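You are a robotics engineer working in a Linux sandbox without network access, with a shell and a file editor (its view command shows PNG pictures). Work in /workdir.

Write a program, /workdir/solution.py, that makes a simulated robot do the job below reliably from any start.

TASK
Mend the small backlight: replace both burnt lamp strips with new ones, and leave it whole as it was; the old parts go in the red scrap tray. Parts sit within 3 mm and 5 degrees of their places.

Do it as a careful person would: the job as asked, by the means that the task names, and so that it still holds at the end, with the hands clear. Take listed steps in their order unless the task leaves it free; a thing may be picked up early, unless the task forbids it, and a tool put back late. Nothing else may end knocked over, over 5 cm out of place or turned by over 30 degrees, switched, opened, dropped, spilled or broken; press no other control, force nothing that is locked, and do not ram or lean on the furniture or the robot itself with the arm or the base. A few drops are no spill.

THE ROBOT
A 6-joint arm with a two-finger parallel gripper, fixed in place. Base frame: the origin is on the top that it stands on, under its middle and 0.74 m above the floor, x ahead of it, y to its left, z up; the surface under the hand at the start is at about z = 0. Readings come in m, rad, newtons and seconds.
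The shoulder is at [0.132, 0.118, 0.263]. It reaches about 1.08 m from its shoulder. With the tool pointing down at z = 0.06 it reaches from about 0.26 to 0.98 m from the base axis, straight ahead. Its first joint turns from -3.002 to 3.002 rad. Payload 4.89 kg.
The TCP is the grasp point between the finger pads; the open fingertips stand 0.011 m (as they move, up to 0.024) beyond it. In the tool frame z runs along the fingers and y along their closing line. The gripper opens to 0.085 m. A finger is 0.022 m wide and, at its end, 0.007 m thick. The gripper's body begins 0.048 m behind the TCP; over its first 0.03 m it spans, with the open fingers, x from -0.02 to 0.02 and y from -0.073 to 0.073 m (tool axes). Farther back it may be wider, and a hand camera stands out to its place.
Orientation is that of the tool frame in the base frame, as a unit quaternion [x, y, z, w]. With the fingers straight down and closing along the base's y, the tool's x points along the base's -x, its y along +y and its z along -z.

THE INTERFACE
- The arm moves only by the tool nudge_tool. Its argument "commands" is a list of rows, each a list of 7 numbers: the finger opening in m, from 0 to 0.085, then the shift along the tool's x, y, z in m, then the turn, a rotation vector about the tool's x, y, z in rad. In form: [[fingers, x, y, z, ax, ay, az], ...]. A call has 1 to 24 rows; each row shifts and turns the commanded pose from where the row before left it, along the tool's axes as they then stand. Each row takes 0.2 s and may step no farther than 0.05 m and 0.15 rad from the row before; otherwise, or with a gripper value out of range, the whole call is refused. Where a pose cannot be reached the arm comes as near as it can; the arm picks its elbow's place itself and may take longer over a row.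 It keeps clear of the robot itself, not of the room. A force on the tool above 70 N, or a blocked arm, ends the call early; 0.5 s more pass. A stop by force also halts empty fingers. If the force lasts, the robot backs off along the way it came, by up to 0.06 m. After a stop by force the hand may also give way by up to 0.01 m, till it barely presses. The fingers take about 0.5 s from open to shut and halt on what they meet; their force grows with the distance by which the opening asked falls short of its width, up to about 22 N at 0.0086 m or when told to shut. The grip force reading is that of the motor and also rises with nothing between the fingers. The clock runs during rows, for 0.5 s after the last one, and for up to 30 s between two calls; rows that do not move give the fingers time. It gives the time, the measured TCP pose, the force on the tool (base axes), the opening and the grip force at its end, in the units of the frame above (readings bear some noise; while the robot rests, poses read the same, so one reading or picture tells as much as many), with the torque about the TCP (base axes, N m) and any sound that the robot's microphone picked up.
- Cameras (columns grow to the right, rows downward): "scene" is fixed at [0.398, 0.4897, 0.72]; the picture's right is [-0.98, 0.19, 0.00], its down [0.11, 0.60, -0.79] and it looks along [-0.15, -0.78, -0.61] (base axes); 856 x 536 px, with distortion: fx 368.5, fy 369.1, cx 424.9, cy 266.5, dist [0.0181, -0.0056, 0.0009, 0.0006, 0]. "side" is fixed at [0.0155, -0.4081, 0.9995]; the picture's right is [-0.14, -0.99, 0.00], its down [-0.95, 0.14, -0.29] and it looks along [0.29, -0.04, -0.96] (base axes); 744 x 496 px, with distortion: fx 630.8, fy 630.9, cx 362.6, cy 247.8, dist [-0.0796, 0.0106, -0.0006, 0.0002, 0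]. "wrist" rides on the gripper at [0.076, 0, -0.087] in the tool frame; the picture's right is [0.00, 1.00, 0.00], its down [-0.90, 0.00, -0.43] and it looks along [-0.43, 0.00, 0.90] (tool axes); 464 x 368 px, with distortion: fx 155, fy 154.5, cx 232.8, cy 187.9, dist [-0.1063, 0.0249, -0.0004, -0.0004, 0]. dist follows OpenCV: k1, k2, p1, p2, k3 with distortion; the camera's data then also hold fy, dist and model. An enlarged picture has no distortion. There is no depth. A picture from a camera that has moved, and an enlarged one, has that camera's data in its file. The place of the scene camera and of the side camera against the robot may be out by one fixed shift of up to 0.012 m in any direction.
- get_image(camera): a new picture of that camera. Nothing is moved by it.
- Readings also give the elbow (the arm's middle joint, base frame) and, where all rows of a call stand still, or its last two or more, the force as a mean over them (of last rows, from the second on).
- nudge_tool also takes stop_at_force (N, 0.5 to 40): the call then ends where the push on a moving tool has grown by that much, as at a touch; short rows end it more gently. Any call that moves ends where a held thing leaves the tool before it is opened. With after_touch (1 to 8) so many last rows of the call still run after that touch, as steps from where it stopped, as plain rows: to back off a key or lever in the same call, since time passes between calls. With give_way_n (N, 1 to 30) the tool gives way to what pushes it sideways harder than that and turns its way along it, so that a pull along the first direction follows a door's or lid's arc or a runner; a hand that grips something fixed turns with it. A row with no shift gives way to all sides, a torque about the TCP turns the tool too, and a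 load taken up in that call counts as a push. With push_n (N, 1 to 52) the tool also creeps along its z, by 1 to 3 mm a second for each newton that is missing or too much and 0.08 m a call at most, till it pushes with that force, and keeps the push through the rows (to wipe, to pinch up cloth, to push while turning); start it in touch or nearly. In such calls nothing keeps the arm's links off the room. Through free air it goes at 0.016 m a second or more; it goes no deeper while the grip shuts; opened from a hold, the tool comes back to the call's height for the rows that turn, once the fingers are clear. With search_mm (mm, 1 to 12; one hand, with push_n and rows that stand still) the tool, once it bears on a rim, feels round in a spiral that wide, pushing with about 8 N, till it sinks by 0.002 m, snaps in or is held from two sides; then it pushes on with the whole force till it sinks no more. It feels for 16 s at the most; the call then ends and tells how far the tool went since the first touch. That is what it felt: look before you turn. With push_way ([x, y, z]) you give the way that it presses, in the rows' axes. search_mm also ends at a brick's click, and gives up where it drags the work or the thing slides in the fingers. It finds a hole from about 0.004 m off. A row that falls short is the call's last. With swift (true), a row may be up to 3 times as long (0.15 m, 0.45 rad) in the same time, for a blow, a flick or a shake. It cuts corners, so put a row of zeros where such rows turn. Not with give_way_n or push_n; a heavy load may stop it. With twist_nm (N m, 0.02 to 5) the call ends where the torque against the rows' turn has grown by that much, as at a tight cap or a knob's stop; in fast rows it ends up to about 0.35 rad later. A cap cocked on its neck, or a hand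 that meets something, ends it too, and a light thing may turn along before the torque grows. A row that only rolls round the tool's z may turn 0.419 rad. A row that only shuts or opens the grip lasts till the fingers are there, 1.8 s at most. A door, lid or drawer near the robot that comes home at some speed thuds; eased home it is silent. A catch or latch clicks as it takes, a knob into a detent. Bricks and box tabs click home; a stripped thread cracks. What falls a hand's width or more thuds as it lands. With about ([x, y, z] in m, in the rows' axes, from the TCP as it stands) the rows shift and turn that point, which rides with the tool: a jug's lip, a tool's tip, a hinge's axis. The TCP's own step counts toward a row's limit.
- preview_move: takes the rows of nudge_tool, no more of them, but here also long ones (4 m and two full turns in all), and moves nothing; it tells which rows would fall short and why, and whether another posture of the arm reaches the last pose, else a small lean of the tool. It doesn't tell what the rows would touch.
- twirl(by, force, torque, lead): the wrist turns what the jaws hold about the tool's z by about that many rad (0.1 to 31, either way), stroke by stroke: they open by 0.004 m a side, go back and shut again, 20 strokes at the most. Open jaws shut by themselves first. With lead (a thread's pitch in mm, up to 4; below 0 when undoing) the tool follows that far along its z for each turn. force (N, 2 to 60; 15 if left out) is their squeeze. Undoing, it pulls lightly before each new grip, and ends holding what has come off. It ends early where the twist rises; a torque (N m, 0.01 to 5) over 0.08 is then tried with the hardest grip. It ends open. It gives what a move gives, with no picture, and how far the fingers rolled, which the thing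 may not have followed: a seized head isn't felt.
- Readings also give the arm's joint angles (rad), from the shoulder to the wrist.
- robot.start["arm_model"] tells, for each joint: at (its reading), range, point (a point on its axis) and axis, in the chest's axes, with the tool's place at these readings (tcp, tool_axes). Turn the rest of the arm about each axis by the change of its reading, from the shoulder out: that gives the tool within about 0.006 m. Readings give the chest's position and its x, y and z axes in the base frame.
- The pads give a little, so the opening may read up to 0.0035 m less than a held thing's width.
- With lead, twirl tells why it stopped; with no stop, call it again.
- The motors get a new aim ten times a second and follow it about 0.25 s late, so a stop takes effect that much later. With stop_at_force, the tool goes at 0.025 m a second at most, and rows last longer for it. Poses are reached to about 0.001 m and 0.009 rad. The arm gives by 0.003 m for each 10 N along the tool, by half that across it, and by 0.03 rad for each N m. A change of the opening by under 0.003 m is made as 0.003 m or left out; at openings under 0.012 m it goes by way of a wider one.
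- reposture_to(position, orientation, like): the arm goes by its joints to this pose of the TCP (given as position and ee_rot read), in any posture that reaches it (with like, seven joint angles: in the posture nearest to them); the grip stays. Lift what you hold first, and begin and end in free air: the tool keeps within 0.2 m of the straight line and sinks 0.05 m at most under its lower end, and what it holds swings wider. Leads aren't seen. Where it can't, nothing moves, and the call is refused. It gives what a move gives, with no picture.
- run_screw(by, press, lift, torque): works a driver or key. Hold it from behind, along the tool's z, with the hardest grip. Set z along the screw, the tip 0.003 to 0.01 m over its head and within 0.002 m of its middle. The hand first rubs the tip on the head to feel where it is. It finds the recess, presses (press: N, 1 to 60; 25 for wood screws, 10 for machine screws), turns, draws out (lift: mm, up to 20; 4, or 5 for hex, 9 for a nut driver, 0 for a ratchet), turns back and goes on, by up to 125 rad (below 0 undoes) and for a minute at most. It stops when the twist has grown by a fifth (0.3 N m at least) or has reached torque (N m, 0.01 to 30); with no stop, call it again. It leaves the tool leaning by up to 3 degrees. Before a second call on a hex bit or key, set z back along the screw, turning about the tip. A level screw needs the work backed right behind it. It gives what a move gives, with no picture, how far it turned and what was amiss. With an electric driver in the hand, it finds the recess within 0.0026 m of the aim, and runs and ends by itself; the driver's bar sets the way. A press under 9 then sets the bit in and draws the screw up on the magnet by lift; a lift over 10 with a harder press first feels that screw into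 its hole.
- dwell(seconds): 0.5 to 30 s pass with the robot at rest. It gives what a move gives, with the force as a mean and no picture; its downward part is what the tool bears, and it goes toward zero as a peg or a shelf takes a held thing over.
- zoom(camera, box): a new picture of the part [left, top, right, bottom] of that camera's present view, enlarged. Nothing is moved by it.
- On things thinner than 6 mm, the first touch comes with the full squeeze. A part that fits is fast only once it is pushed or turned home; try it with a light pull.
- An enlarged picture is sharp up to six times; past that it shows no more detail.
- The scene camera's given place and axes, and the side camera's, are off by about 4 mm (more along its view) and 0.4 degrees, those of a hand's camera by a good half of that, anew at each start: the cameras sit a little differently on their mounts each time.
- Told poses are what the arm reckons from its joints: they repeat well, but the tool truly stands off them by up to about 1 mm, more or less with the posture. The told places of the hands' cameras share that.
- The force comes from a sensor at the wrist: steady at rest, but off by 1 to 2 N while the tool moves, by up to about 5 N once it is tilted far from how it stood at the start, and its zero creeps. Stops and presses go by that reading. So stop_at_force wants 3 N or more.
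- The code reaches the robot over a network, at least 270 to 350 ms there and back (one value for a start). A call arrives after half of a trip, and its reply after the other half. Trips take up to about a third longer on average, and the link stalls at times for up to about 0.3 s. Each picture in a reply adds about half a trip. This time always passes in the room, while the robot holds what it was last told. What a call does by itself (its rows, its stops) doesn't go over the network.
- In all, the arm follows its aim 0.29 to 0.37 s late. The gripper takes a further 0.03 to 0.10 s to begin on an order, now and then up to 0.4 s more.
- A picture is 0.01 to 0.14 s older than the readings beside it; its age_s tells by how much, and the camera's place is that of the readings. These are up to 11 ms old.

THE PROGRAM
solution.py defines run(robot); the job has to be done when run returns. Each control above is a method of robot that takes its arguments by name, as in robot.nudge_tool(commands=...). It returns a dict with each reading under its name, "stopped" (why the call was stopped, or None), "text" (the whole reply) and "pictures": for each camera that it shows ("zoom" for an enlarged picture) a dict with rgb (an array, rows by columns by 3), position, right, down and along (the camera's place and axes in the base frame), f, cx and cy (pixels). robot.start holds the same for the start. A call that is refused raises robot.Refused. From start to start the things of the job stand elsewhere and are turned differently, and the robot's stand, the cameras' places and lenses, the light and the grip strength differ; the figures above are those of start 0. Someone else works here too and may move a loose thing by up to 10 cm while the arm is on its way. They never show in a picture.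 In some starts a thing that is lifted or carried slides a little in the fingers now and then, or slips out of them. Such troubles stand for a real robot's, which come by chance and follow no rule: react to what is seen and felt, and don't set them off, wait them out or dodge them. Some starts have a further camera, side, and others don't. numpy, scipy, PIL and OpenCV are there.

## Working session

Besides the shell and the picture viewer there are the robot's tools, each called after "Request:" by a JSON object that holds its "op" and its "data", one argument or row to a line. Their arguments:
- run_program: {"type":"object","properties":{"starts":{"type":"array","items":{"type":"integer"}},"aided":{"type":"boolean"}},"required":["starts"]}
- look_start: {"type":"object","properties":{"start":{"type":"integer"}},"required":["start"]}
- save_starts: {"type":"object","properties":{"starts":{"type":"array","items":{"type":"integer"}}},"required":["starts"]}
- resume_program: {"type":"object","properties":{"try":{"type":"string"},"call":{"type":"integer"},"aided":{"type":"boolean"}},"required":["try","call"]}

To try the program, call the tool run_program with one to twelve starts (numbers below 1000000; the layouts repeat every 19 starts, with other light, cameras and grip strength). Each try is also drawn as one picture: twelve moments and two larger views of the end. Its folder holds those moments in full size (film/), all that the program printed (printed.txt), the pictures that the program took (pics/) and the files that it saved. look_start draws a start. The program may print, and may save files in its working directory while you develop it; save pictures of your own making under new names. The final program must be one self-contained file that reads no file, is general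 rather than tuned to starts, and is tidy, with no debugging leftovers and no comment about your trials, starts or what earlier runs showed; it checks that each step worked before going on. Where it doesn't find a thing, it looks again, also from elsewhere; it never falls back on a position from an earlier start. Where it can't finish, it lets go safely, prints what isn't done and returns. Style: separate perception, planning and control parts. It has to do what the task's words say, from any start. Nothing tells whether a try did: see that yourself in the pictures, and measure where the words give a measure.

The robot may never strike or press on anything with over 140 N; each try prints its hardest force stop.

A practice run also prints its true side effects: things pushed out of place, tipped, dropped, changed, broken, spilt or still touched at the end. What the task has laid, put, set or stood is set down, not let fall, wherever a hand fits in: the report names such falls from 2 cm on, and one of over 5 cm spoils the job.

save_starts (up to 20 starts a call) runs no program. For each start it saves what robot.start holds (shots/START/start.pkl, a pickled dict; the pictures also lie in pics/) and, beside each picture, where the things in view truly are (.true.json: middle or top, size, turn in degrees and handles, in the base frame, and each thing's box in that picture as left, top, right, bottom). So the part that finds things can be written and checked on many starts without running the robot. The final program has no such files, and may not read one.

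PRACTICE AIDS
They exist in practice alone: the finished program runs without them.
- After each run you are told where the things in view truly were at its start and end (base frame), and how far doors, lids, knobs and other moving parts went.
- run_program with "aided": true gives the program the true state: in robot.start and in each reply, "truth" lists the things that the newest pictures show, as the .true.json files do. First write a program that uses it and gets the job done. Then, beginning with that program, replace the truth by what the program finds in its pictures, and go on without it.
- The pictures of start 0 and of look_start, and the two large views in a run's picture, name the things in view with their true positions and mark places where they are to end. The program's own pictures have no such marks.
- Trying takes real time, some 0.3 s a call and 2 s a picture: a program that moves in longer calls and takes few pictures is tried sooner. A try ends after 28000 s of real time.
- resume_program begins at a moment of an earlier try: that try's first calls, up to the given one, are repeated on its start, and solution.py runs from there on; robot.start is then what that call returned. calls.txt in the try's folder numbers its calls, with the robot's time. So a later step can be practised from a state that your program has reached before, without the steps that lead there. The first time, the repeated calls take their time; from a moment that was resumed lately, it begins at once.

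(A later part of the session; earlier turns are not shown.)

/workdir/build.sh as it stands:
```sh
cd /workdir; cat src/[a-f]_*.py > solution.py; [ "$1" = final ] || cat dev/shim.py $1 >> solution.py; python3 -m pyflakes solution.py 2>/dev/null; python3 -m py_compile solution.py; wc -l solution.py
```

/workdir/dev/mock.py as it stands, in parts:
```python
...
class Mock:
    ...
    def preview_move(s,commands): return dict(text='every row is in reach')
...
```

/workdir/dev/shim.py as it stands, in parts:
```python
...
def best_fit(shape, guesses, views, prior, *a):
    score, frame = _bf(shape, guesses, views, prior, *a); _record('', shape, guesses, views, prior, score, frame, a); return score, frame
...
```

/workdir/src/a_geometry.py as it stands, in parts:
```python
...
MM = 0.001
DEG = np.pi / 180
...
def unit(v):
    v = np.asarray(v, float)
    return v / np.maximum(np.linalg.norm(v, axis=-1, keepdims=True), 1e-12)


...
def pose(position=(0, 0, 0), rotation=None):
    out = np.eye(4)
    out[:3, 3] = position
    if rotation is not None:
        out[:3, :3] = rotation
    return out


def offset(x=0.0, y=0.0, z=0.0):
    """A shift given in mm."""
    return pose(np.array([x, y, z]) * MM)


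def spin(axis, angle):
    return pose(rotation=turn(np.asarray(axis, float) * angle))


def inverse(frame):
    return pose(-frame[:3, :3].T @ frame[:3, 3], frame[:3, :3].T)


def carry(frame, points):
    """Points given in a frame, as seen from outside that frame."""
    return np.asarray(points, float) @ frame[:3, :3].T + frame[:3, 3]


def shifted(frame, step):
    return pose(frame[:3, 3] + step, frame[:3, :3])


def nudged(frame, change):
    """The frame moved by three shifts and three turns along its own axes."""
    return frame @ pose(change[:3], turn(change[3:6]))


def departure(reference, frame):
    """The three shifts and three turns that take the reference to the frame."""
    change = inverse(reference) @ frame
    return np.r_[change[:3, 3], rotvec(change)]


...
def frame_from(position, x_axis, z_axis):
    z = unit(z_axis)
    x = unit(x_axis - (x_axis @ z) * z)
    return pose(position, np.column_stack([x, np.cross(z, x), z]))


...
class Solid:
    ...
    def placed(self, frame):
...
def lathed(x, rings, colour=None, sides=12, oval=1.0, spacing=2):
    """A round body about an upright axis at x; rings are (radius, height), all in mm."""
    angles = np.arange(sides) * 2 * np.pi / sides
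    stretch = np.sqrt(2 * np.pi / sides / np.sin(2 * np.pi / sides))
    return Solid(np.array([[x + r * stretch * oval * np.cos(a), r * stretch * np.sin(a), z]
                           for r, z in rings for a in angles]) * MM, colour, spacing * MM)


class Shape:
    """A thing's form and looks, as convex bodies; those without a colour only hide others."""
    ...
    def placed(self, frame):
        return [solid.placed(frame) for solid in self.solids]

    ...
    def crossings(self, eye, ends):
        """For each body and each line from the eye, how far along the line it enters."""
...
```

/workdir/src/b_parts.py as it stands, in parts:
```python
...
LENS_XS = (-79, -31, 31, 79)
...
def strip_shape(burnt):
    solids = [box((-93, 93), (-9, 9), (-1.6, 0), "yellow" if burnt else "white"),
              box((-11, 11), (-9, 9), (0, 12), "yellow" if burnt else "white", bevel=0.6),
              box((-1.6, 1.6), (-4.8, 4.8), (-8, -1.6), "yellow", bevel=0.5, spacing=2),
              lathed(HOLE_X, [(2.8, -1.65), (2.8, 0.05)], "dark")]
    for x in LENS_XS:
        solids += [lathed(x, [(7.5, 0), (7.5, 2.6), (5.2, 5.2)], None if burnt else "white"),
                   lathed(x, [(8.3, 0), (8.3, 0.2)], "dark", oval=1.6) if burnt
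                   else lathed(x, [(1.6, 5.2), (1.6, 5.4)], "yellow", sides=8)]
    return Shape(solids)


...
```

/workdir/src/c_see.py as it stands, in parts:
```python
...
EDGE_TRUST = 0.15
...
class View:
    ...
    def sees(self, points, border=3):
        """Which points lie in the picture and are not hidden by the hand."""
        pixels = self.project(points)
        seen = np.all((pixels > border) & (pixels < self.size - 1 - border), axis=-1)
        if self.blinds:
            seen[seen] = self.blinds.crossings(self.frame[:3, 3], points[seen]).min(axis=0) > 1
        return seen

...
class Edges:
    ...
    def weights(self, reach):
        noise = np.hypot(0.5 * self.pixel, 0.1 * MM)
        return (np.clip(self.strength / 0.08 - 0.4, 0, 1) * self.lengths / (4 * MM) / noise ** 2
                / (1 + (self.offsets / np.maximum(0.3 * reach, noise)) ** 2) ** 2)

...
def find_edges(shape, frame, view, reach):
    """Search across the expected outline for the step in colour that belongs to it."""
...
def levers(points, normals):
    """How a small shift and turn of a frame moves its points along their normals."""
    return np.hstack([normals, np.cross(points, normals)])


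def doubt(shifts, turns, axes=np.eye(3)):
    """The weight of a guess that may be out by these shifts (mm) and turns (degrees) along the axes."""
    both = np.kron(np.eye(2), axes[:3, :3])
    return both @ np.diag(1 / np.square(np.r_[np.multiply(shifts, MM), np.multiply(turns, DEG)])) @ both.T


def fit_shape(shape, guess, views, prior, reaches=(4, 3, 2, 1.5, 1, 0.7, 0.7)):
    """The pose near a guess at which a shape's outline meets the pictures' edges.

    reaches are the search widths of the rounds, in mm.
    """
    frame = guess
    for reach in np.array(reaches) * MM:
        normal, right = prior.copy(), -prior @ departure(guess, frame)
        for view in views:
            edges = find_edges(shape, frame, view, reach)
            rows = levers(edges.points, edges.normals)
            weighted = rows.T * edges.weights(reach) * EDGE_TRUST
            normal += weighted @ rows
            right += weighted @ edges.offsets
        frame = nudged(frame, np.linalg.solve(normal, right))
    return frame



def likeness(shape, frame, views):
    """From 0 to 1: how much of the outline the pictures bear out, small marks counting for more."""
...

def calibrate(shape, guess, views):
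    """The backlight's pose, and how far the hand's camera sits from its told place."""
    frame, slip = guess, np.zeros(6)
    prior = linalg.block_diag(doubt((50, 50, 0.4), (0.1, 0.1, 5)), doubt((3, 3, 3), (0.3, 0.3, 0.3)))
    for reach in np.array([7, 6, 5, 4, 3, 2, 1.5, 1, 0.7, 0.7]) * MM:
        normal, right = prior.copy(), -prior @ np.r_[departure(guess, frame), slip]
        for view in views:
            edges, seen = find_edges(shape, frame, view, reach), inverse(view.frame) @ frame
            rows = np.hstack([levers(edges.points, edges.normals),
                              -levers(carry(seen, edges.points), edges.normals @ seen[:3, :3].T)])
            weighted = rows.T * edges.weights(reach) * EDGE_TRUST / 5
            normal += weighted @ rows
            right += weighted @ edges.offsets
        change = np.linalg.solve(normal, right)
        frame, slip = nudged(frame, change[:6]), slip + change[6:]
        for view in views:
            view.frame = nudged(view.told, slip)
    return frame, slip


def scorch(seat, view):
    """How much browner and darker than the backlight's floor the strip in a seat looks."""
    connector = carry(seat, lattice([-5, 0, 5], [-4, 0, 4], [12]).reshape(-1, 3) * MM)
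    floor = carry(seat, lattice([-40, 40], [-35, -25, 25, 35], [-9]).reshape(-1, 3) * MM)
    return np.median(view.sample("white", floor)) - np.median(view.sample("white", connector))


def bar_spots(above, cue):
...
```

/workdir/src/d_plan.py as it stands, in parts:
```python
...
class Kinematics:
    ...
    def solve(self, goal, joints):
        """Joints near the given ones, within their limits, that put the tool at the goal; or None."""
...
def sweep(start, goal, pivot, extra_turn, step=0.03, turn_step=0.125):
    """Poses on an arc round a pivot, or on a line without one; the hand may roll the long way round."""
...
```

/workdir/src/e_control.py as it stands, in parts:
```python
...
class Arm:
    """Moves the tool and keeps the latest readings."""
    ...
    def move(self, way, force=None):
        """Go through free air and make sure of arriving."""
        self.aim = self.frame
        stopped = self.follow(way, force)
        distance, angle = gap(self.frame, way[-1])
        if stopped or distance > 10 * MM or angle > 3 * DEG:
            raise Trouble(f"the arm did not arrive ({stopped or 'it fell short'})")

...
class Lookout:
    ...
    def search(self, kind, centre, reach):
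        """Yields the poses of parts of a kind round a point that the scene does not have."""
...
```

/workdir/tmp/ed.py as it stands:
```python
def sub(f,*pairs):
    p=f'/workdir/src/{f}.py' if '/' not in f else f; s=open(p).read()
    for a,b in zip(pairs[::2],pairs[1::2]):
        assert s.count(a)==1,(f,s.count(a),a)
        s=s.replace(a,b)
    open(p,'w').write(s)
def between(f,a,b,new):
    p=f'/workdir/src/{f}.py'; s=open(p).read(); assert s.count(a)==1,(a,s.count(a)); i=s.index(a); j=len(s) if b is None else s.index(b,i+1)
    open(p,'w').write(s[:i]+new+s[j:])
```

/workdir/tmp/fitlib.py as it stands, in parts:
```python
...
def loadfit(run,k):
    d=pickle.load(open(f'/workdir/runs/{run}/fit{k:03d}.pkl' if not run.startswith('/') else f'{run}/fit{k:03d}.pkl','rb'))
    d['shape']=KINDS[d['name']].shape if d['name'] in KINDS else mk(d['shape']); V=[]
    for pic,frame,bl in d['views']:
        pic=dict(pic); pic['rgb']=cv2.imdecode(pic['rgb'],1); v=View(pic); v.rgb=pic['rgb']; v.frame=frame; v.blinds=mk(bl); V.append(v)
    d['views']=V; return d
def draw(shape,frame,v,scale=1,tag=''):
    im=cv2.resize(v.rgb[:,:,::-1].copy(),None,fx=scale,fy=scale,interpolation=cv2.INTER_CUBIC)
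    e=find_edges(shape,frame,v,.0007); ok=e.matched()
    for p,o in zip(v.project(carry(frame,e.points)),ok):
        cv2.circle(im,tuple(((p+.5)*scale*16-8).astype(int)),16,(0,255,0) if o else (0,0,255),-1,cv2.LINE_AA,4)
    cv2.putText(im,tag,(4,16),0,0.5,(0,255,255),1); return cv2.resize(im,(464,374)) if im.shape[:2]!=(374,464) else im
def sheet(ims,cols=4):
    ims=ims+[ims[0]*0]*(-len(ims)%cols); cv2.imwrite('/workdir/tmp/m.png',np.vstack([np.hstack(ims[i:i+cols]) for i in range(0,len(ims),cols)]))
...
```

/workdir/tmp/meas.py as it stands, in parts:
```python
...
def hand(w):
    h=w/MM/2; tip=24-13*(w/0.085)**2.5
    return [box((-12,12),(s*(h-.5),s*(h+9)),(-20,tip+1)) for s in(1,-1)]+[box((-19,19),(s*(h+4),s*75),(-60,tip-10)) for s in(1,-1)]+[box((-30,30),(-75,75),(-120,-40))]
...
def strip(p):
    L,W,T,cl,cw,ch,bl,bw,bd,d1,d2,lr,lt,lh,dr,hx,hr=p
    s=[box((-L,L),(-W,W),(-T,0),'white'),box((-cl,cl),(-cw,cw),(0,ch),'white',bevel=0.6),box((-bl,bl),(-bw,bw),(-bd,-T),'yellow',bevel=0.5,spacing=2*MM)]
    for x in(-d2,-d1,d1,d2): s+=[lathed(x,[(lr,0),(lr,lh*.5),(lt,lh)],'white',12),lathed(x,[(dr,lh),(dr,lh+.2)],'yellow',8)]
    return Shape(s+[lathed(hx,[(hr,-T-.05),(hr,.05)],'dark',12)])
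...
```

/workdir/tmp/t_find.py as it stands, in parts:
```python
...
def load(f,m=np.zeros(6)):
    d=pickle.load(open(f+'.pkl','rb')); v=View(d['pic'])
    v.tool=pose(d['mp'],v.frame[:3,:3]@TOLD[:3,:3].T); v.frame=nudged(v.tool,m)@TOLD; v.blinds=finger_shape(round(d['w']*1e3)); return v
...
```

View /workdir/tmp/m.png

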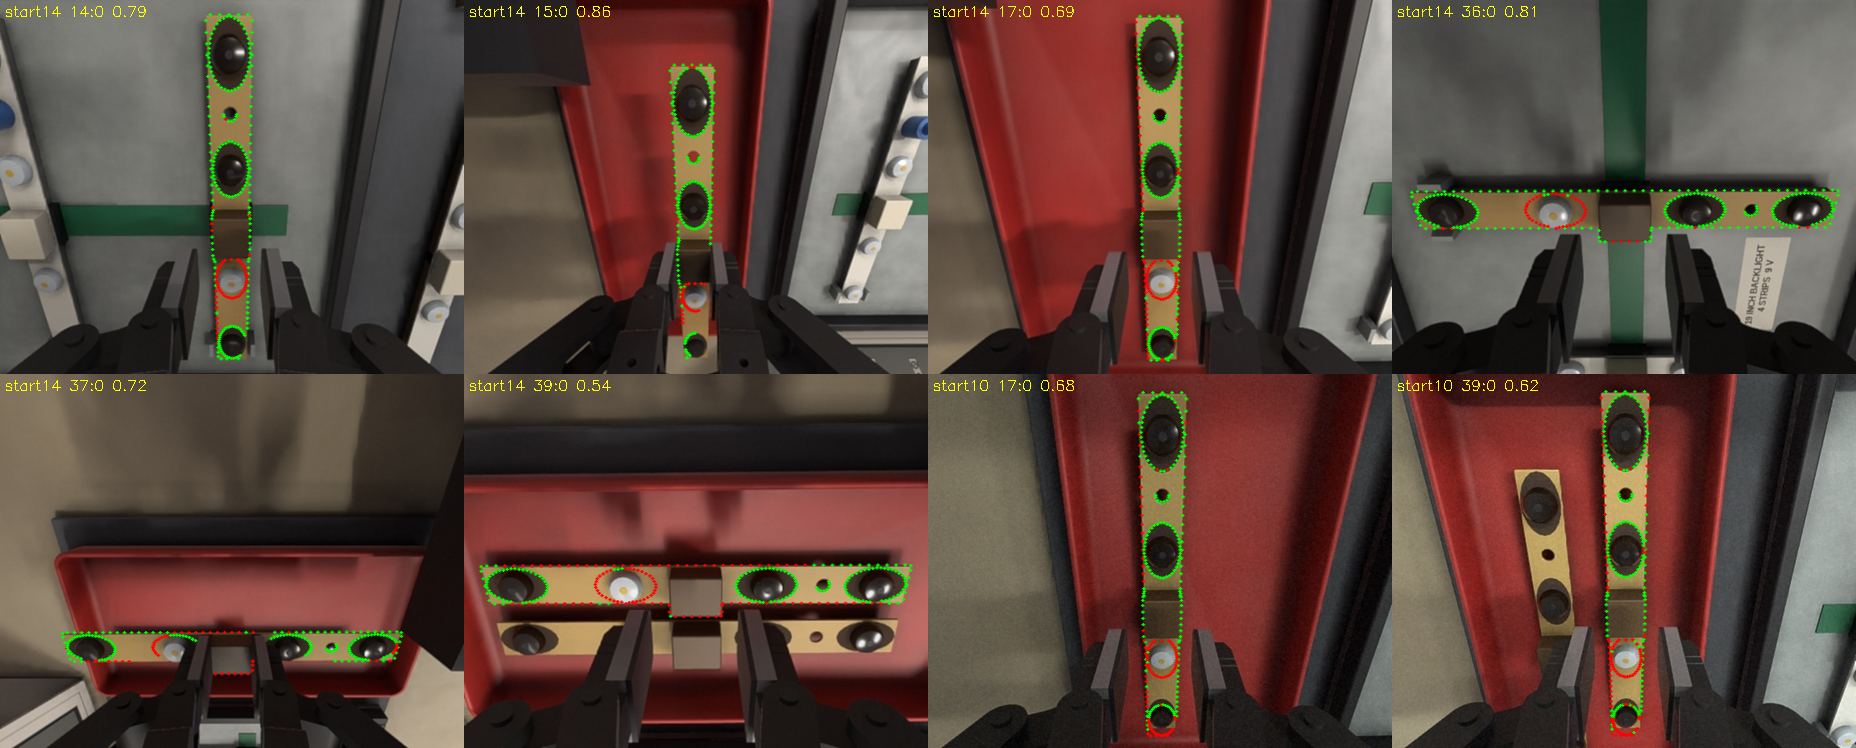

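```bash
cd /workdir; grep "new strip n" runs/013_start9/log.txt | grep -v "like 0.[0-4]" | cut -c1-200;  grep "new strip n9" runs/013_start6/log.txt | head -6 | cut -c1-200; python3 tmp/fitlib.py 013_start6 6 45 013_start11 69 40:0 013_start6 40:0
```

```text
  30.1 #20   fit001  new strip n96 like 0.98 [-270.0 24.9 21.1 | yaw -90.1 pitch 0.7 roll 0.1] moved [ 4.5 -0.7 12.1] [ -1.1   0.1 179.9] truth-est [-0.9  0.4 -1.1]
  30.1 #21   fit002  new strip n96 like 0.98 [-375.4 72.1 14.5 | yaw 133.2 pitch 6.5 roll -17.8] moved [ 8.2 -1.4  5.5] [-17.8   6.3   2.1] truth-est [-1.   0.5  0.6]
  30.1 #22   fit003  new strip n96 like 0.54 [-334.5 24.8 5.8 | yaw 89.7 pitch -0.9 roll -39.1] moved [ 6.6  1.3 -3.2] [-39.1  -0.7  -0.6] truth-est [46.1 40.7  9.7]
  40.6 #26   fit005  new strip n97 like 0.98 [-270.1 24.8 20.4 | yaw -90.0 pitch 0.1 roll 0.2] moved [ 0.1 -0.  -0.7] [ 0.1 -0.6  0.1] truth-est [-0.8  0.4 -0.4]
  46.2 #29   fit006  new strip n97 like 0.97 [-375.0 71.8 14.7 | yaw 133.2 pitch 6.7 roll -17.3] moved [-0.5 -0.   0.2] [0.5 0.2 0.1] truth-est [-0.7  0.9  0.4]
 118.9 #78   fit018  new strip n1 like 0.98 [-270.3 25.1 20.1 | yaw -90.0 pitch -0.2 roll 0.1] moved [-0.3 -0.2 -0.3] [-0.  -0.4  0. ] truth-est [-1.2  0.2 -0.1]
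 131.8 #86   fit019  new strip n1 like 0.95 [-149.2 0.1 65.1 | yaw -89.9 pitch 0.5 roll 0.8] moved [-0.2  0.6  0.1] [0.7 0.6 0.1] truth-est [-1.   0.2 -0.1]
 145.3 #94   fit022  new strip n1 like 0.97 [-150.0 -0.1 23.2 | yaw -89.9 pitch -0.1 roll 0.1] moved [-0.4 -0.  -0.2] [ 0.1 -0.  -0. ] truth-est [-0.8  0.4 -0.2]
 248.9 #166  fit040  new strip n1 like 0.98 [-376.7 71.8 13.3 | yaw 133.5 pitch 6.2 roll -6.8] moved [ 1.3  1.5 -0.8] [10.5 -0.5  0.2] truth-est [-1.   0.5 -0.3]
 255.0 #173  fit041  new strip n1 like 0.98 [-376.7 71.8 13.5 | yaw 133.5 pitch 6.2 roll -6.5] moved [-0.   0.   0.2] [ 0.3 -0.1 -0. ] truth-est [-0.9  0.5 -0.5]
 271.8 #181  fit042  new strip n1 like 0.94 [50.1 2.1 67.2 | yaw -90.1 pitch 0.3 roll 0.4] moved [-1.4  0.5  0.4] [ 0.1  0.1 -0.2] truth-est [-0.9  0.6 -0.2]
 285.6 #189  fit045  new strip n1 like 0.98 [49.9 0.2 23.0 | yaw -89.7 pitch -0.2 roll -0.1] moved [-0.4 -0.  -0.2] [-0.  -0.1  0.1] truth-est [-1.   0.3  0. ]
  30.7 #20   fit001  new strip n96 like 0.98 [-375.8 45.6 13.5 | yaw 141.4 pitch 7.0 roll -5.3] moved [ 2.7 -1.6  4.5] [-5.3  6.9  0.6] truth-est [-1.1  2.4 -0.5]
  30.7 #21   fit002  new strip n96 like 0.77 [-245.3 102.6 17.5 | yaw -91.4 pitch -0.7 roll -91.3] moved [-1.3  1.5  8.5] [  -1.  -127.6  124.7] truth-est [-0.7  2.3 -0.4]
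  30.7 #22   fit003  new strip n96 like 0.61 [-271.3 28.2 8.9 | yaw 90.2 pitch 2.4 roll -122.8] moved [11.8  0.5 -0.1] [-122.8    1.4    2.6] truth-est [ 73.6 -27.5   9.2]
  30.7 #23   fit004  new strip n96 like 0.19 [-302.0 -18.5 25.0 | yaw -42.4 pitch -7.1 roll 6.2] moved [11.2 -4.3 16. ] [ -10.8   -9.7 -176.6] truth-est [ 63.1  76.  -11.9]
  41.5 #26   fit005  new strip n97 like 0.86 [-376.3 45.5 11.8 | yaw 141.4 pitch 6.8 roll -5.5] moved [ 0.5  0.5 -1.6] [-0.2 -0.1 -0. ] truth-est [-1.   1.9  1.3]
  49.1 #29   fit006  new strip n97 like 0.65 [-246.2 100.1 25.0 | yaw -91.3 pitch -2.2 roll -90.9] moved [ 2.6 -7.5 -1. ] [ 0.4 -0.1 -1.4] truth-est [ 1.8  1.5 -8. ]
```

View /workdir/tmp/m.png

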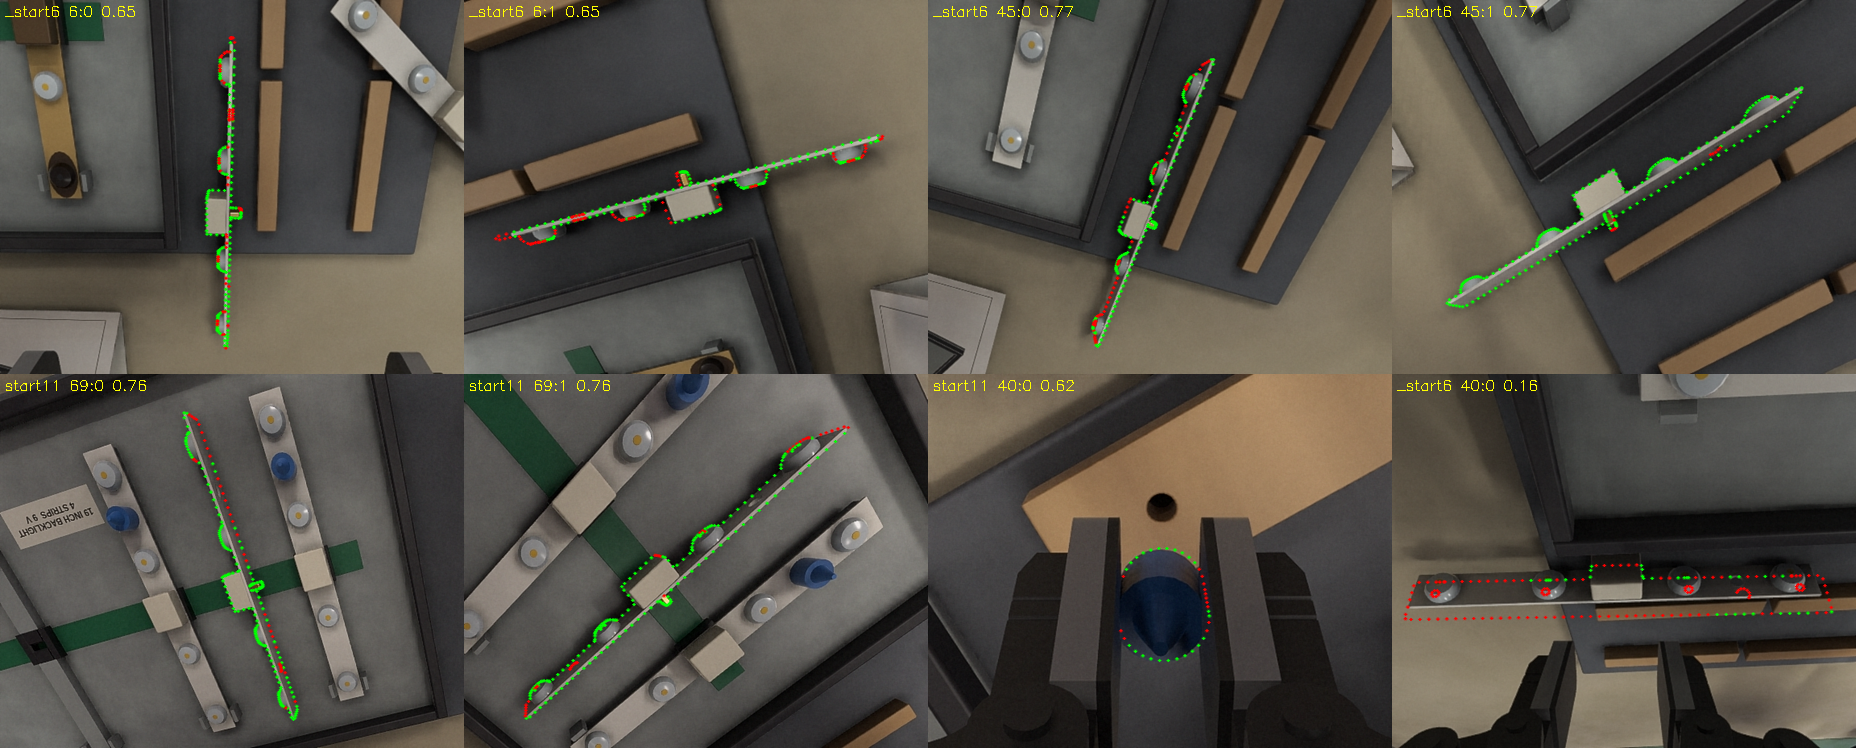

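```bash
cd /workdir; ls dev; cat > dev/probe.py <<'E'

# probe: radial sweeps by preview only
import re
def run(robot):
    arm = Arm(robot); pivot = arm.kinematics.pivot; out = []
    for hole in ([0.081, -0.25], [0.233, 0.021]):
        hole = np.r_[hole, 0.02]; u = unit((hole - pivot) * [1, 1, 0]); b = np.arctan2(u[1], u[0])
        home = frame_from(pivot + 0.45 * u + 0.2 * Z, -u, -Z)
        arm.move(sweep(arm.frame, home, pivot, 0) + [home])
        for yaw in range(-180, 180, 15):
            for lean in (-45, -30, -15, 0, 15, 30):
                for up in (0, 45):
                    R = spin(Z, b + yaw * DEG) @ spin(Y, lean * DEG) @ spin(X, np.pi)
                    tool = pose(hole + 6 * MM * Z + up * MM * Z, R[:3, :3]) @ offset(z=-21)
                    res = None
                    for extra in (0, 2 * np.pi, -2 * np.pi):
                        far = shifted(tool, u * 0.2)
                        pre = sweep(arm.frame, far, None, extra)
                        j = arm.joints
                        for p in pre + [shifted(tool, u * 0.1)]:
                            j = arm.kinematics.solve(p, j) if j is not None else None
                        if j is None: continue
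                        pre = [pre[i] for i in np.unique(np.linspace(0, len(pre) - 1, 6).round().astype(int))]
                        ds = np.linspace(0.06, -0.11, 18)
                        way = pre + [shifted(tool, u * d) for d in ds]
                        try: t = robot.preview_move(commands=arm.rows(arm.frame, way))['text']
                        except robot.Refused as e: t = 'refused ' + str(e)
                        m = re.search(r'fall short: row ([\d, ]+)', t)
                        rows = [int(x) - 1 - len(pre) for x in m.group(1).replace(',', ' ').split()] if m else []
                        res = (rows, t[:300], j); break
                    out.append((hole, yaw, lean, up, tool, res))
    pickle.dump(out, open('probe.pkl', 'wb'))
E
sh build.sh dev/probe.py
```

```text
e1.py
e2.py
e3.py
e4.py
e5.py
e6.py
e7.py
kin.py
lib0.py
lib1.py
mock.py
p0_base.py
see.py
shim.py
solid.py
1692 solution.py
```

Request:
{"op": "run_program", "data": {
  "starts": [0],
  "aided": true
}}

```text
start 0: the program ran to its end; ended at 168 s after 431 calls; force stops 0; side effects: none; picture: runs/014_start0/film.png
truly, at the start (base frame, m): white lamp strip middle [0.401, -0.163, 0.018], turned 55.0 degrees; spacer peg middle [0.236, -0.37, 0.03], turned -90.0 degrees; white lamp strip middle [0.292, -0.47, 0.025], turned -90.0 degrees; spacer peg middle [0.236, -0.47, 0.03], turned -90.0 degrees; white lamp strip middle [0.317, -0.25, 0.022], turned -90.0 degrees; spacer peg middle [0.236, -0.57, 0.03], turned -90.0 degrees; white lamp strip middle [0.292, -0.67, 0.025], turned -90.0 degrees; spacer peg middle [0.236, -0.67, 0.03], turned -90.0 degrees; burnt lamp strip middle [0.292, -0.37, 0.025], turned -90.0 degrees; burnt lamp strip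 middle [0.292, -0.57, 0.025], turned -90.0 degrees; scrap tray top [0.292, -0.825, 0.012], turned -90.0 degrees
truly, at the end (base frame, m): white lamp strip middle [0.401, -0.163, 0.018], turned 55.0 degrees; spacer peg middle [0.236, -0.37, 0.03], turned -90.0 degrees; white lamp strip middle [0.292, -0.47, 0.025], turned -90.0 degrees; spacer peg middle [0.236, -0.47, 0.03], turned -90.0 degrees; white lamp strip middle [0.317, -0.25, 0.022], turned -90.0 degrees; spacer peg middle [0.236, -0.57, 0.03], turned -90.0 degrees; white lamp strip middle [0.292, -0.67, 0.025], turned -90.0 degrees; spacer peg middle [0.236, -0.67, 0.03], turned -90.0 degrees; burnt lamp strip middle [0.292, -0.37, 0.025], turned -90.0 degrees; burnt lamp strip middle [0.292, -0.57, 0.025], turned -90.0 degrees; scrap tray top [0.292, -0.825, 0.012], turned -90.0 degrees; grey remote control middle [0.25, 0.234, 0.009], turned -86.0 degrees; brown mailer right lid wing middle [0.381, 0.425, 0.002], turned to 0.0 degrees (shut 90.0, open 0.0)
truly, parts that move: brown mailer right lid wing turns from 90 (shut) to 0 (open) degrees: 0 at the start, 0 to 0 on the way, 0 at the end
```

```bash
cd /workdir/tmp; cat > t2.py <<'E'
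import pickle,numpy as np
out=pickle.load(open('../runs/014_start0/probe.pkl','rb'))
ds=np.linspace(60,-110,18)
for h in (0.081,0.233):
    print('hole',h,'first failing radial offset (mm; negative = margin); rows lean, cols yaw -180..165 (0: camera outward)')
    print('      ',' '.join(f'{y:4d}' for y in range(-180,180,15)))
    for lean in (-45,-30,-15,0,15,30):
      for up in (0,45):
        row=[]
        for hole,yaw,l,u,tool,res in out:
            if hole[0]==h and l==lean and u==up:
                if res is None: row.append('   .')
                else:
                    r=[x for x in res[0] if x>=0]
                    row.append(f'{ds[r[0]]:4.0f}' if r else '-120')
        print(f'{lean:3d} {up:2d}',' '.join(row))
import collections,re
print(collections.Counter(re.sub(r'[\d.,]+','',res[1])[-110:].strip() [:90] for *_,res in out if res).most_common(6))
E
python3 t2.py
```

```text
hole 0.081 first failing radial offset (mm; negative = margin); rows lean, cols yaw -180..165 (0: camera outward)
       -180 -165 -150 -135 -120 -105  -90  -75  -60  -45  -30  -15    0   15   30   45   60   75   90  105  120  135  150  165
-45  0  -60  -50  -30  -10   10   30   40   50   60   60    .    .    .    .    .    .   60   60   60   60   60   60   60    0
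-45 45  -40  -30  -10    0   10   20   30   40   50   60    .    .    .    .    .    .   60   60   60   60   60   60   60  -30
-30  0  -30  -30  -20    0   20   30   40   40   50   60    .    .    .    .    .   60   60   60   60   60   60   60   60   10
-30 45  -20  -20  -10    0   10   10   20   30   60   60    .    .    .    .    .   60   60   60   60   60   60   60   40   10
-15  0   40  -20    0   10   20   30   30   40   50   60   60    .   60   60   60   60   60   60   60   60   60   60   60   60
-15 45   50  -20  -10    0   10   10   20   30   40   60   60    .   60   60   60   60   60   60   60   60   60   60   60   60
  0  0   60   60   60   60   60   60   60   60   60   60   60    .   60   60   60   60   60   60   60   60   60   60   60   60
  0 45   60   60   60   60   60   60   60   60   60   60   60    .   60   60   60   60   60   60   60   60   60   60   60   60
 15  0   60   60   60   60   60   60   60   60   60   60    .    .   40  -20    0   10   20   30   30   40   50   60   60   60
 15 45   60   60   60   60   60   60   60   60   60   60    .    .   50  -20  -10    0   10   10   20   30   40   60   60   60
 30  0    .    .    .   60   60   60   60   60   60   60    .    .  -30  -30  -20    0   20   30   40   40   50   60    .    .
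 30 45    .    .    .   60   60   60   60   60   60   60    .    .  -20  -20  -10    0   10   10   20   30   60   60    .    .
hole 0.233 first failing radial offset (mm; negative = margin); rows lean, cols yaw -180..165 (0: camera outward)
       -180 -165 -150 -135 -120 -105  -90  -75  -60  -45  -30  -15    0   15   30   45   60   75   90  105  120  135  150  165
-45  0 -100  -90  -70  -50  -30  -20   30   60   60    .    .    .    .    .    .    .    .   60    0  -30  -50  -70  -90 -100
-45 45  -80  -70  -60  -50  -40  -20   20   60    .    .    .    .    .    .    .    .    .   40   10  -20  -50  -60  -70  -80
-30  0  -40  -40  -30  -10   10   40   60   60    .    .    .    .    .    .    .    .    .   60   60   20    0  -20  -30  -40
-30 45  -60  -50  -40  -20    0   30   60   60    .    .    .    .    .    .    .    .    .   60   40   10    0  -20  -40  -60
-15  0   30   30   30   40   60   60   60    .    .    .    .    .    .    .    .    .    .    .   60   60   50   40   30   30
-15 45   10   20   20   30   50   60   60   60    .    .    .    .    .    .    .    .    .   60   60   50   40   20   20   10
  0  0   60   60   60   60   60   60   60   60   60   60    .    .   60   60   60   60   60   60   60   60   60   60   60   60
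  0 45   60   60   60   60   60   60   60   60   60   60    .    .   60   60   60   60   60   60   60   60   60   60   60   60
 15  0    .    .    .    .    .    .   60   60   50   40    .    .   30   30   30   40   60   60   60    .    .    .    .    .
 15 45    .    .    .    .    .   60   60   50   40   30    .    .   10   20   20   30   50   60   60   60    .    .    .    .
 30  0    .    .    .    .    .   60   60   20    0   40    .    .  -40  -40  -30  -10   10   40   60   60    .    .    .    .
 30 45    .    .    .    .    .   60   40    0  -10   40    .    .  -60  -50  -40  -20    0   30   60   60    .    .    .    .
[(": the arm would meet the robot's body; short by  m and  rad; no clear posture reaches the ", 419), ('int  at its end ( is at the shoulder); short by  m and  rad; no clear posture reaches the ', 4), ('clear posture reaches the last pose from here; it does with the tool turned by [-  ] rad a', 3), ('o clear posture reaches the last pose from here; it does with the tool turned by [  ] rad ', 1)]
```

```bash
cd /workdir; cat tmp/ed.py; cp -r src tmp/src_v1; cat > tmp/e1.py <<'E'
import sys; sys.path.insert(0,'/workdir/tmp')
from ed import *
between('c_see.py','def calibrate(','def scorch(','''def calibrate(shape, guess, views):
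    """The backlight's pose, and how far the hand's camera sits from its told place.

    Each view is first fitted by itself, so that none of them can hold the others at a wrong place.
    """
    frame, slip = guess, np.zeros(6)
    prior = linalg.block_diag(doubt((50, 50, 0.4), (0.1, 0.1, 5)), doubt((3, 3, 3), (0.3, 0.3, 0.3)))
    alone = doubt((8, 8, 4), (0.5, 0.5, 1))
    fits = [fit_shape(shape, guess, [view], alone, (9, 7, 7, 5, 4, 3, 2, 1.5, 1)) for view in views]
    for reach in np.array([1, 2, 1.5, 1, 0.7, 0.7]) * MM:
        normal, right = prior.copy(), -prior @ np.r_[departure(guess, frame), slip]
        for view, fit in zip(views, fits):
            edges, seen = find_edges(shape, fit, view, reach), inverse(view.frame) @ fit
            rows = np.hstack([levers(edges.points, edges.normals),
                              -levers(carry(seen, edges.points), edges.normals @ seen[:3, :3].T)])
            weighted = rows.T * edges.weights(reach) * EDGE_TRUST / 5
            normal += weighted @ rows
            right += weighted @ (edges.offsets + rows[:, :6] @ departure(frame, fit))
        change = np.linalg.solve(normal, right)
        frame, slip = nudged(frame, change[:6]), slip + change[6:]
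        fits = [frame] * len(views)
        for view in views:
            view.frame = nudged(view.told, slip)
    return frame, slip


''')
sub('c_see.py','''"""Which points lie in the picture and are not hidden by the hand."""''','''"""Which points lie in the picture and clear of the hand, which hides things and mirrors them."""''',
'''self.blinds.crossings(self.frame[:3, 3], points[seen]).min(axis=0) > 1''','''np.isinf(self.blinds.crossings(self.frame[:3, 3], points[seen]).min(axis=0))''',
'''    return frame



def likeness''','''    return frame


def likeness''')
sub('b_parts.py','''    for x in LENS_XS:
        solids += [lathed(x, [(7.5, 0), (7.5, 2.6), (5.2, 5.2)], None if burnt else "white"),
                   lathed(x, [(8.3, 0), (8.3, 0.2)], "dark", oval=1.6) if burnt
''','''    for x in LENS_XS:
        charred = burnt and x != LENS_XS[1]
        solids += [lathed(x, [(7.5, 0), (7.5, 2.6), (5.2, 5.2)], None if charred else "white"),
                   lathed(x, [(8.3, 0), (8.3, 0.2)], "dark", oval=1.6) if charred
''')
E
python3 tmp/e1.py; cat > tmp/t3.py <<'E'
from fitlib import *
for run in sorted(os.listdir('../runs')):
    if run[:3] not in('012','013'): continue
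    d=loadfit(run,0)
    for v in d['views']: v.frame=v.told
    f,s=calibrate(d['shape'],d['guesses'][0],d['views'])
    print(run,f"{d['score']:.2f} -> {likeness(d['shape'],f,d['views']):.2f}",d['frame'][:3,3]*1e3,f[:3,3]*1e3,s*1e3)
E
cd tmp; python3 t3.py
```

```text
def sub(f,*pairs):
    p=f'/workdir/src/{f}.py' if '/' not in f else f; s=open(p).read()
    for a,b in zip(pairs[::2],pairs[1::2]):
        assert s.count(a)==1,(f,s.count(a),a)
        s=s.replace(a,b)
    open(p,'w').write(s)
def between(f,a,b,new):
    p=f'/workdir/src/{f}.py'; s=open(p).read(); assert s.count(a)==1,(a,s.count(a)); i=s.index(a); j=len(s) if b is None else s.index(b,i+1)
    open(p,'w').write(s[:i]+new+s[j:])
012_start0 0.77 -> 0.84 [ 291.5 -520.4   -0.1] [ 291.5 -520.4   -0.1] [ 1.6  2.7 -4.6 -1.  -3.  -2.4]
012_start18 0.83 -> 0.90 [ 292.  -520.4    0. ] [ 292.  -520.4    0. ] [-1.1 -0.3  3.2 -2.1  1.2  0.6]
012_start3 0.88 -> 0.91 [502.9 -91.3  -0.1] [502.9 -91.3  -0.1] [ 1.3 -2.9 -1.3 -1.2 -0.3 -0.4]
012_start4 0.77 -> 0.85 [ 478.8 -292.6   -0.1] [ 478.8 -292.6   -0.1] [ 2.   0.2  1.2 -5.   3.2  1.4]
013_start1 0.91 -> 0.91 [ 192.1 -520.9    0. ] [ 192.1 -520.9    0. ] [ 2.6  0.1  3.3 -0.   1.   0.7]
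013_start10 0.89 -> 0.89 [ 291.4 -519.3    0.1] [ 291.4 -519.3    0.1] [ 1.4  0.8  1.7  4.7 -1.1 -0.9]
013_start11 0.90 -> 0.90 [ 291.  -521.1   -0. ] [ 291.  -521.1   -0. ] [-1.3 -0.5 -0.5 -1.4  0.8  1.6]
013_start12 0.91 -> 0.91 [ 293.2 -469.6   -0.1] [ 293.2 -469.6   -0.1] [ 0.5 -2.5 -5.2 -2.  -0.1  0.1]
013_start14 0.87 -> 0.87 [ 480.  -292.5   -0. ] [ 480.  -292.5   -0. ] [ 2.6 -0.2 -1.6 -0.1  3.5  1.9]
013_start17 0.91 -> 0.91 [ 292.7 -518.9   -0. ] [ 292.7 -518.9   -0. ] [-1.4  0.6 -1.  -0.2  0.7  0.7]
013_start6 0.59 -> 0.59 [ 292.6 -522.4   -0.1] [ 292.6 -522.4   -0.1] [ 2.4 -0.  -1.3 -1.1 -0.2 -0.7]
013_start9 0.91 -> 0.91 [ 292.8 -520.4    0. ] [ 292.8 -520.4    0. ] [ 1.2  1.8  0.5  0.2 -2.8 -2. ]Traceback (most recent call last):
  File "/workdir/tmp/e1.py", line 3, in <module>
    between('c_see.py','def calibrate(','def scorch(','''def calibrate(shape, guess, views):
    ~~~~~~~^^^^^^^^^^^^^^^^^^^^^^^^^^^^^^^^^^^^^^^^^^^^^^^^^^^^^^^^^^^^^^^^^^^^^^^^^^^^^^^^^
        """The backlight's pose, and how far the hand's camera sits from its told place.
        ^^^^^^^^^^^^^^^^^^^^^^^^^^^^^^^^^^^^^^^^^^^^^^^^^^^^^^^^^^^^^^^^^^^^^^^^^^^^^^^^
    ...<23 lines>...
    
    
    ''')
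    ^^^^
  File "/workdir/tmp/ed.py", line 8, in between
    p=f'/workdir/src/{f}.py'; s=open(p).read(); assert s.count(a)==1,(a,s.count(a)); i=s.index(a); j=len(s) if b is None else s.index(b,i+1)
                                ~~~~^^^
FileNotFoundError: [Errno 2] No such file or directory: '/workdir/src/c_see.py.py'
```

```bash
cd /workdir; sed -i "s/c_see.py'/c_see'/; s/b_parts.py'/b_parts'/" tmp/e1.py; python3 tmp/e1.py; cd tmp; python3 t3.py
```

```text
012_start0 0.77 -> 0.84 [ 291.5 -520.4   -0.1] [ 291.5 -520.4   -0.1] [ 1.6  2.7 -4.6 -1.1 -3.1 -2.4]
012_start18 0.83 -> 0.90 [ 292.  -520.4    0. ] [ 292.  -520.4    0. ] [-1.1 -0.3  3.2 -2.1  1.2  0.6]
012_start3 0.88 -> 0.91 [502.9 -91.3  -0.1] [502.9 -91.3  -0.1] [ 1.3 -3.  -1.3 -1.3 -0.4 -0.4]
012_start4 0.77 -> 0.85 [ 478.8 -292.6   -0.1] [ 478.8 -292.6   -0.1] [ 2.1  0.2  1.2 -5.1  3.2  1.4]
013_start1 0.91 -> 0.91 [ 192.1 -520.9    0. ] [ 192.1 -520.9    0. ] [ 2.6  0.1  3.3 -0.1  1.   0.7]
013_start10 0.89 -> 0.89 [ 291.4 -519.3    0.1] [ 291.4 -519.3    0.1] [ 1.4  0.8  1.7  4.7 -1.1 -0.9]
013_start11 0.90 -> 0.90 [ 291.  -521.1   -0. ] [ 291.  -521.1   -0. ] [-1.3 -0.6 -0.5 -1.5  0.7  1.5]
013_start12 0.91 -> 0.91 [ 293.2 -469.6   -0.1] [ 293.2 -469.6   -0.1] [ 0.5 -2.5 -5.2 -2.  -0.1  0.1]
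013_start14 0.87 -> 0.87 [ 480.  -292.5   -0. ] [ 480.  -292.6   -0. ] [ 2.6 -0.2 -1.6 -0.2  3.5  1.9]
013_start17 0.91 -> 0.91 [ 292.7 -518.9   -0. ] [ 292.7 -518.9   -0. ] [-1.4  0.6 -1.  -0.2  0.7  0.7]
013_start6 0.59 -> 0.89 [ 292.6 -522.4   -0.1] [ 291.3 -520.7   -0.1] [ 3.6 -1.3 -2.2 -1.9  1.2 -0.1]
013_start9 0.91 -> 0.91 [ 292.8 -520.4    0. ] [ 292.8 -520.4    0. ] [ 1.2  1.8  0.5  0.2 -2.8 -2.1]
```

```bash
cd /workdir/tmp; cat > t4.py <<'E'
from fitlib import *
import re
def narrow(v,mm):
    s=v.blinds.solids; a,b=s[0].corners.mean(0),s[1].corners.mean(0); y=unit(a-b); c=(a+b)/2
    v.blinds=Shape([x.placed(pose(-y*np.sign((x.corners.mean(0)-c)@y)*mm*MM)) for x in s])
def held(run):
    for l in open(f'../runs/{run}/log.txt'):
        m=re.search(r'fit(\d+)  (\S+( strip)?) n1 like \S+ \[\S+ \S+ (\S+)',l)
        if m and float(m.group(4))>45: yield int(m.group(1)),m.group(2)
if __name__=='__main__':
  ims=[]; R={0:[],1:[],1.5:[]}; old=[]
  for run in sorted(os.listdir('../runs')):
    if run[:3] not in('012','013'): continue
    n=0
    for k,name in held(run):
        if name!='peg' or n>=4: continue
        n+=1; res=[]
        for mm in R:
            d=loadfit(run,k); V=d['views'][-1:]; narrow(V[0],mm)
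            sc,f=best_fit(d['shape'],d['guesses'],V,d['prior'],*d['reaches']); R[mm].append(sc); res.append((sc,f,V[0]))
        old.append(d['score']); sc,f,v=res[1]
        dd=departure(d['frame'],f)
        if sc<0.8 or np.linalg.norm(dd[:2])>0.0005: print(run,k,f"{d['score']:.2f}",[round(r[0],2) for r in res],dd[:3]*1e3,dd[3:]/DEG); ims.append(draw(d['shape'],f,v,tag=f'{run[-7:]} {k} {sc:.2f}'))
  print(np.percentile(old,[0,10,50])*100,{m:np.percentile(r,[0,10,50])*100 for m,r in R.items()}); sheet(ims[:8])
E
python3 t4.py
```

```text
012_start0 31 0.47 [np.float64(0.58), np.float64(0.66), np.float64(0.68)] [ 0.3 -0.2  0.4] [ 0.1 -1.3  0. ]
012_start3 9 0.59 [np.float64(0.86), np.float64(0.79), np.float64(0.82)] [ 0.1 -0.1  0. ] [ 0.1 -0.5  0. ]
012_start4 9 0.72 [np.float64(0.88), np.float64(0.75), np.float64(0.73)] [ 0.3 -0.3  0.5] [0.1 0.1 0. ]
012_start4 25 0.68 [np.float64(0.9), np.float64(0.86), np.float64(0.84)] [ 0.4 -0.4  0.6] [-0.  -0.3  0. ]
012_start4 31 0.61 [np.float64(0.72), np.float64(0.62), np.float64(0.6)] [ 0.2 -0.5  0.3] [0.2 0.5 0. ]
013_start1 25 0.60 [np.float64(0.59), np.float64(0.74), np.float64(0.78)] [ 1.2  0.3 -0.6] [-0.1 -0.  -0. ]
013_start10 9 0.66 [np.float64(0.69), np.float64(0.76), np.float64(0.87)] [-0.1 -0.2 -0.4] [ 0. -0.  0.]
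013_start10 25 0.80 [np.float64(0.8), np.float64(0.79), np.float64(0.87)] [-0.  -0.  -0.2] [-0. -0. -0.]
013_start11 9 0.43 [np.float64(0.47), np.float64(0.73), np.float64(0.78)] [-0.7  1.3  0.4] [-0.   0.1 -0. ]
013_start11 10 0.76 [np.float64(0.71), np.float64(0.76), np.float64(0.83)] [-0.  -0.  -0.1] [ 0.  -0.1  0. ]
[43.3 55.1 79.5] {0: array([47.2, 69.5, 85.3]), 1: array([62. , 75.3, 86. ]), 1.5: array([59.6, 79.7, 87.1])}
```

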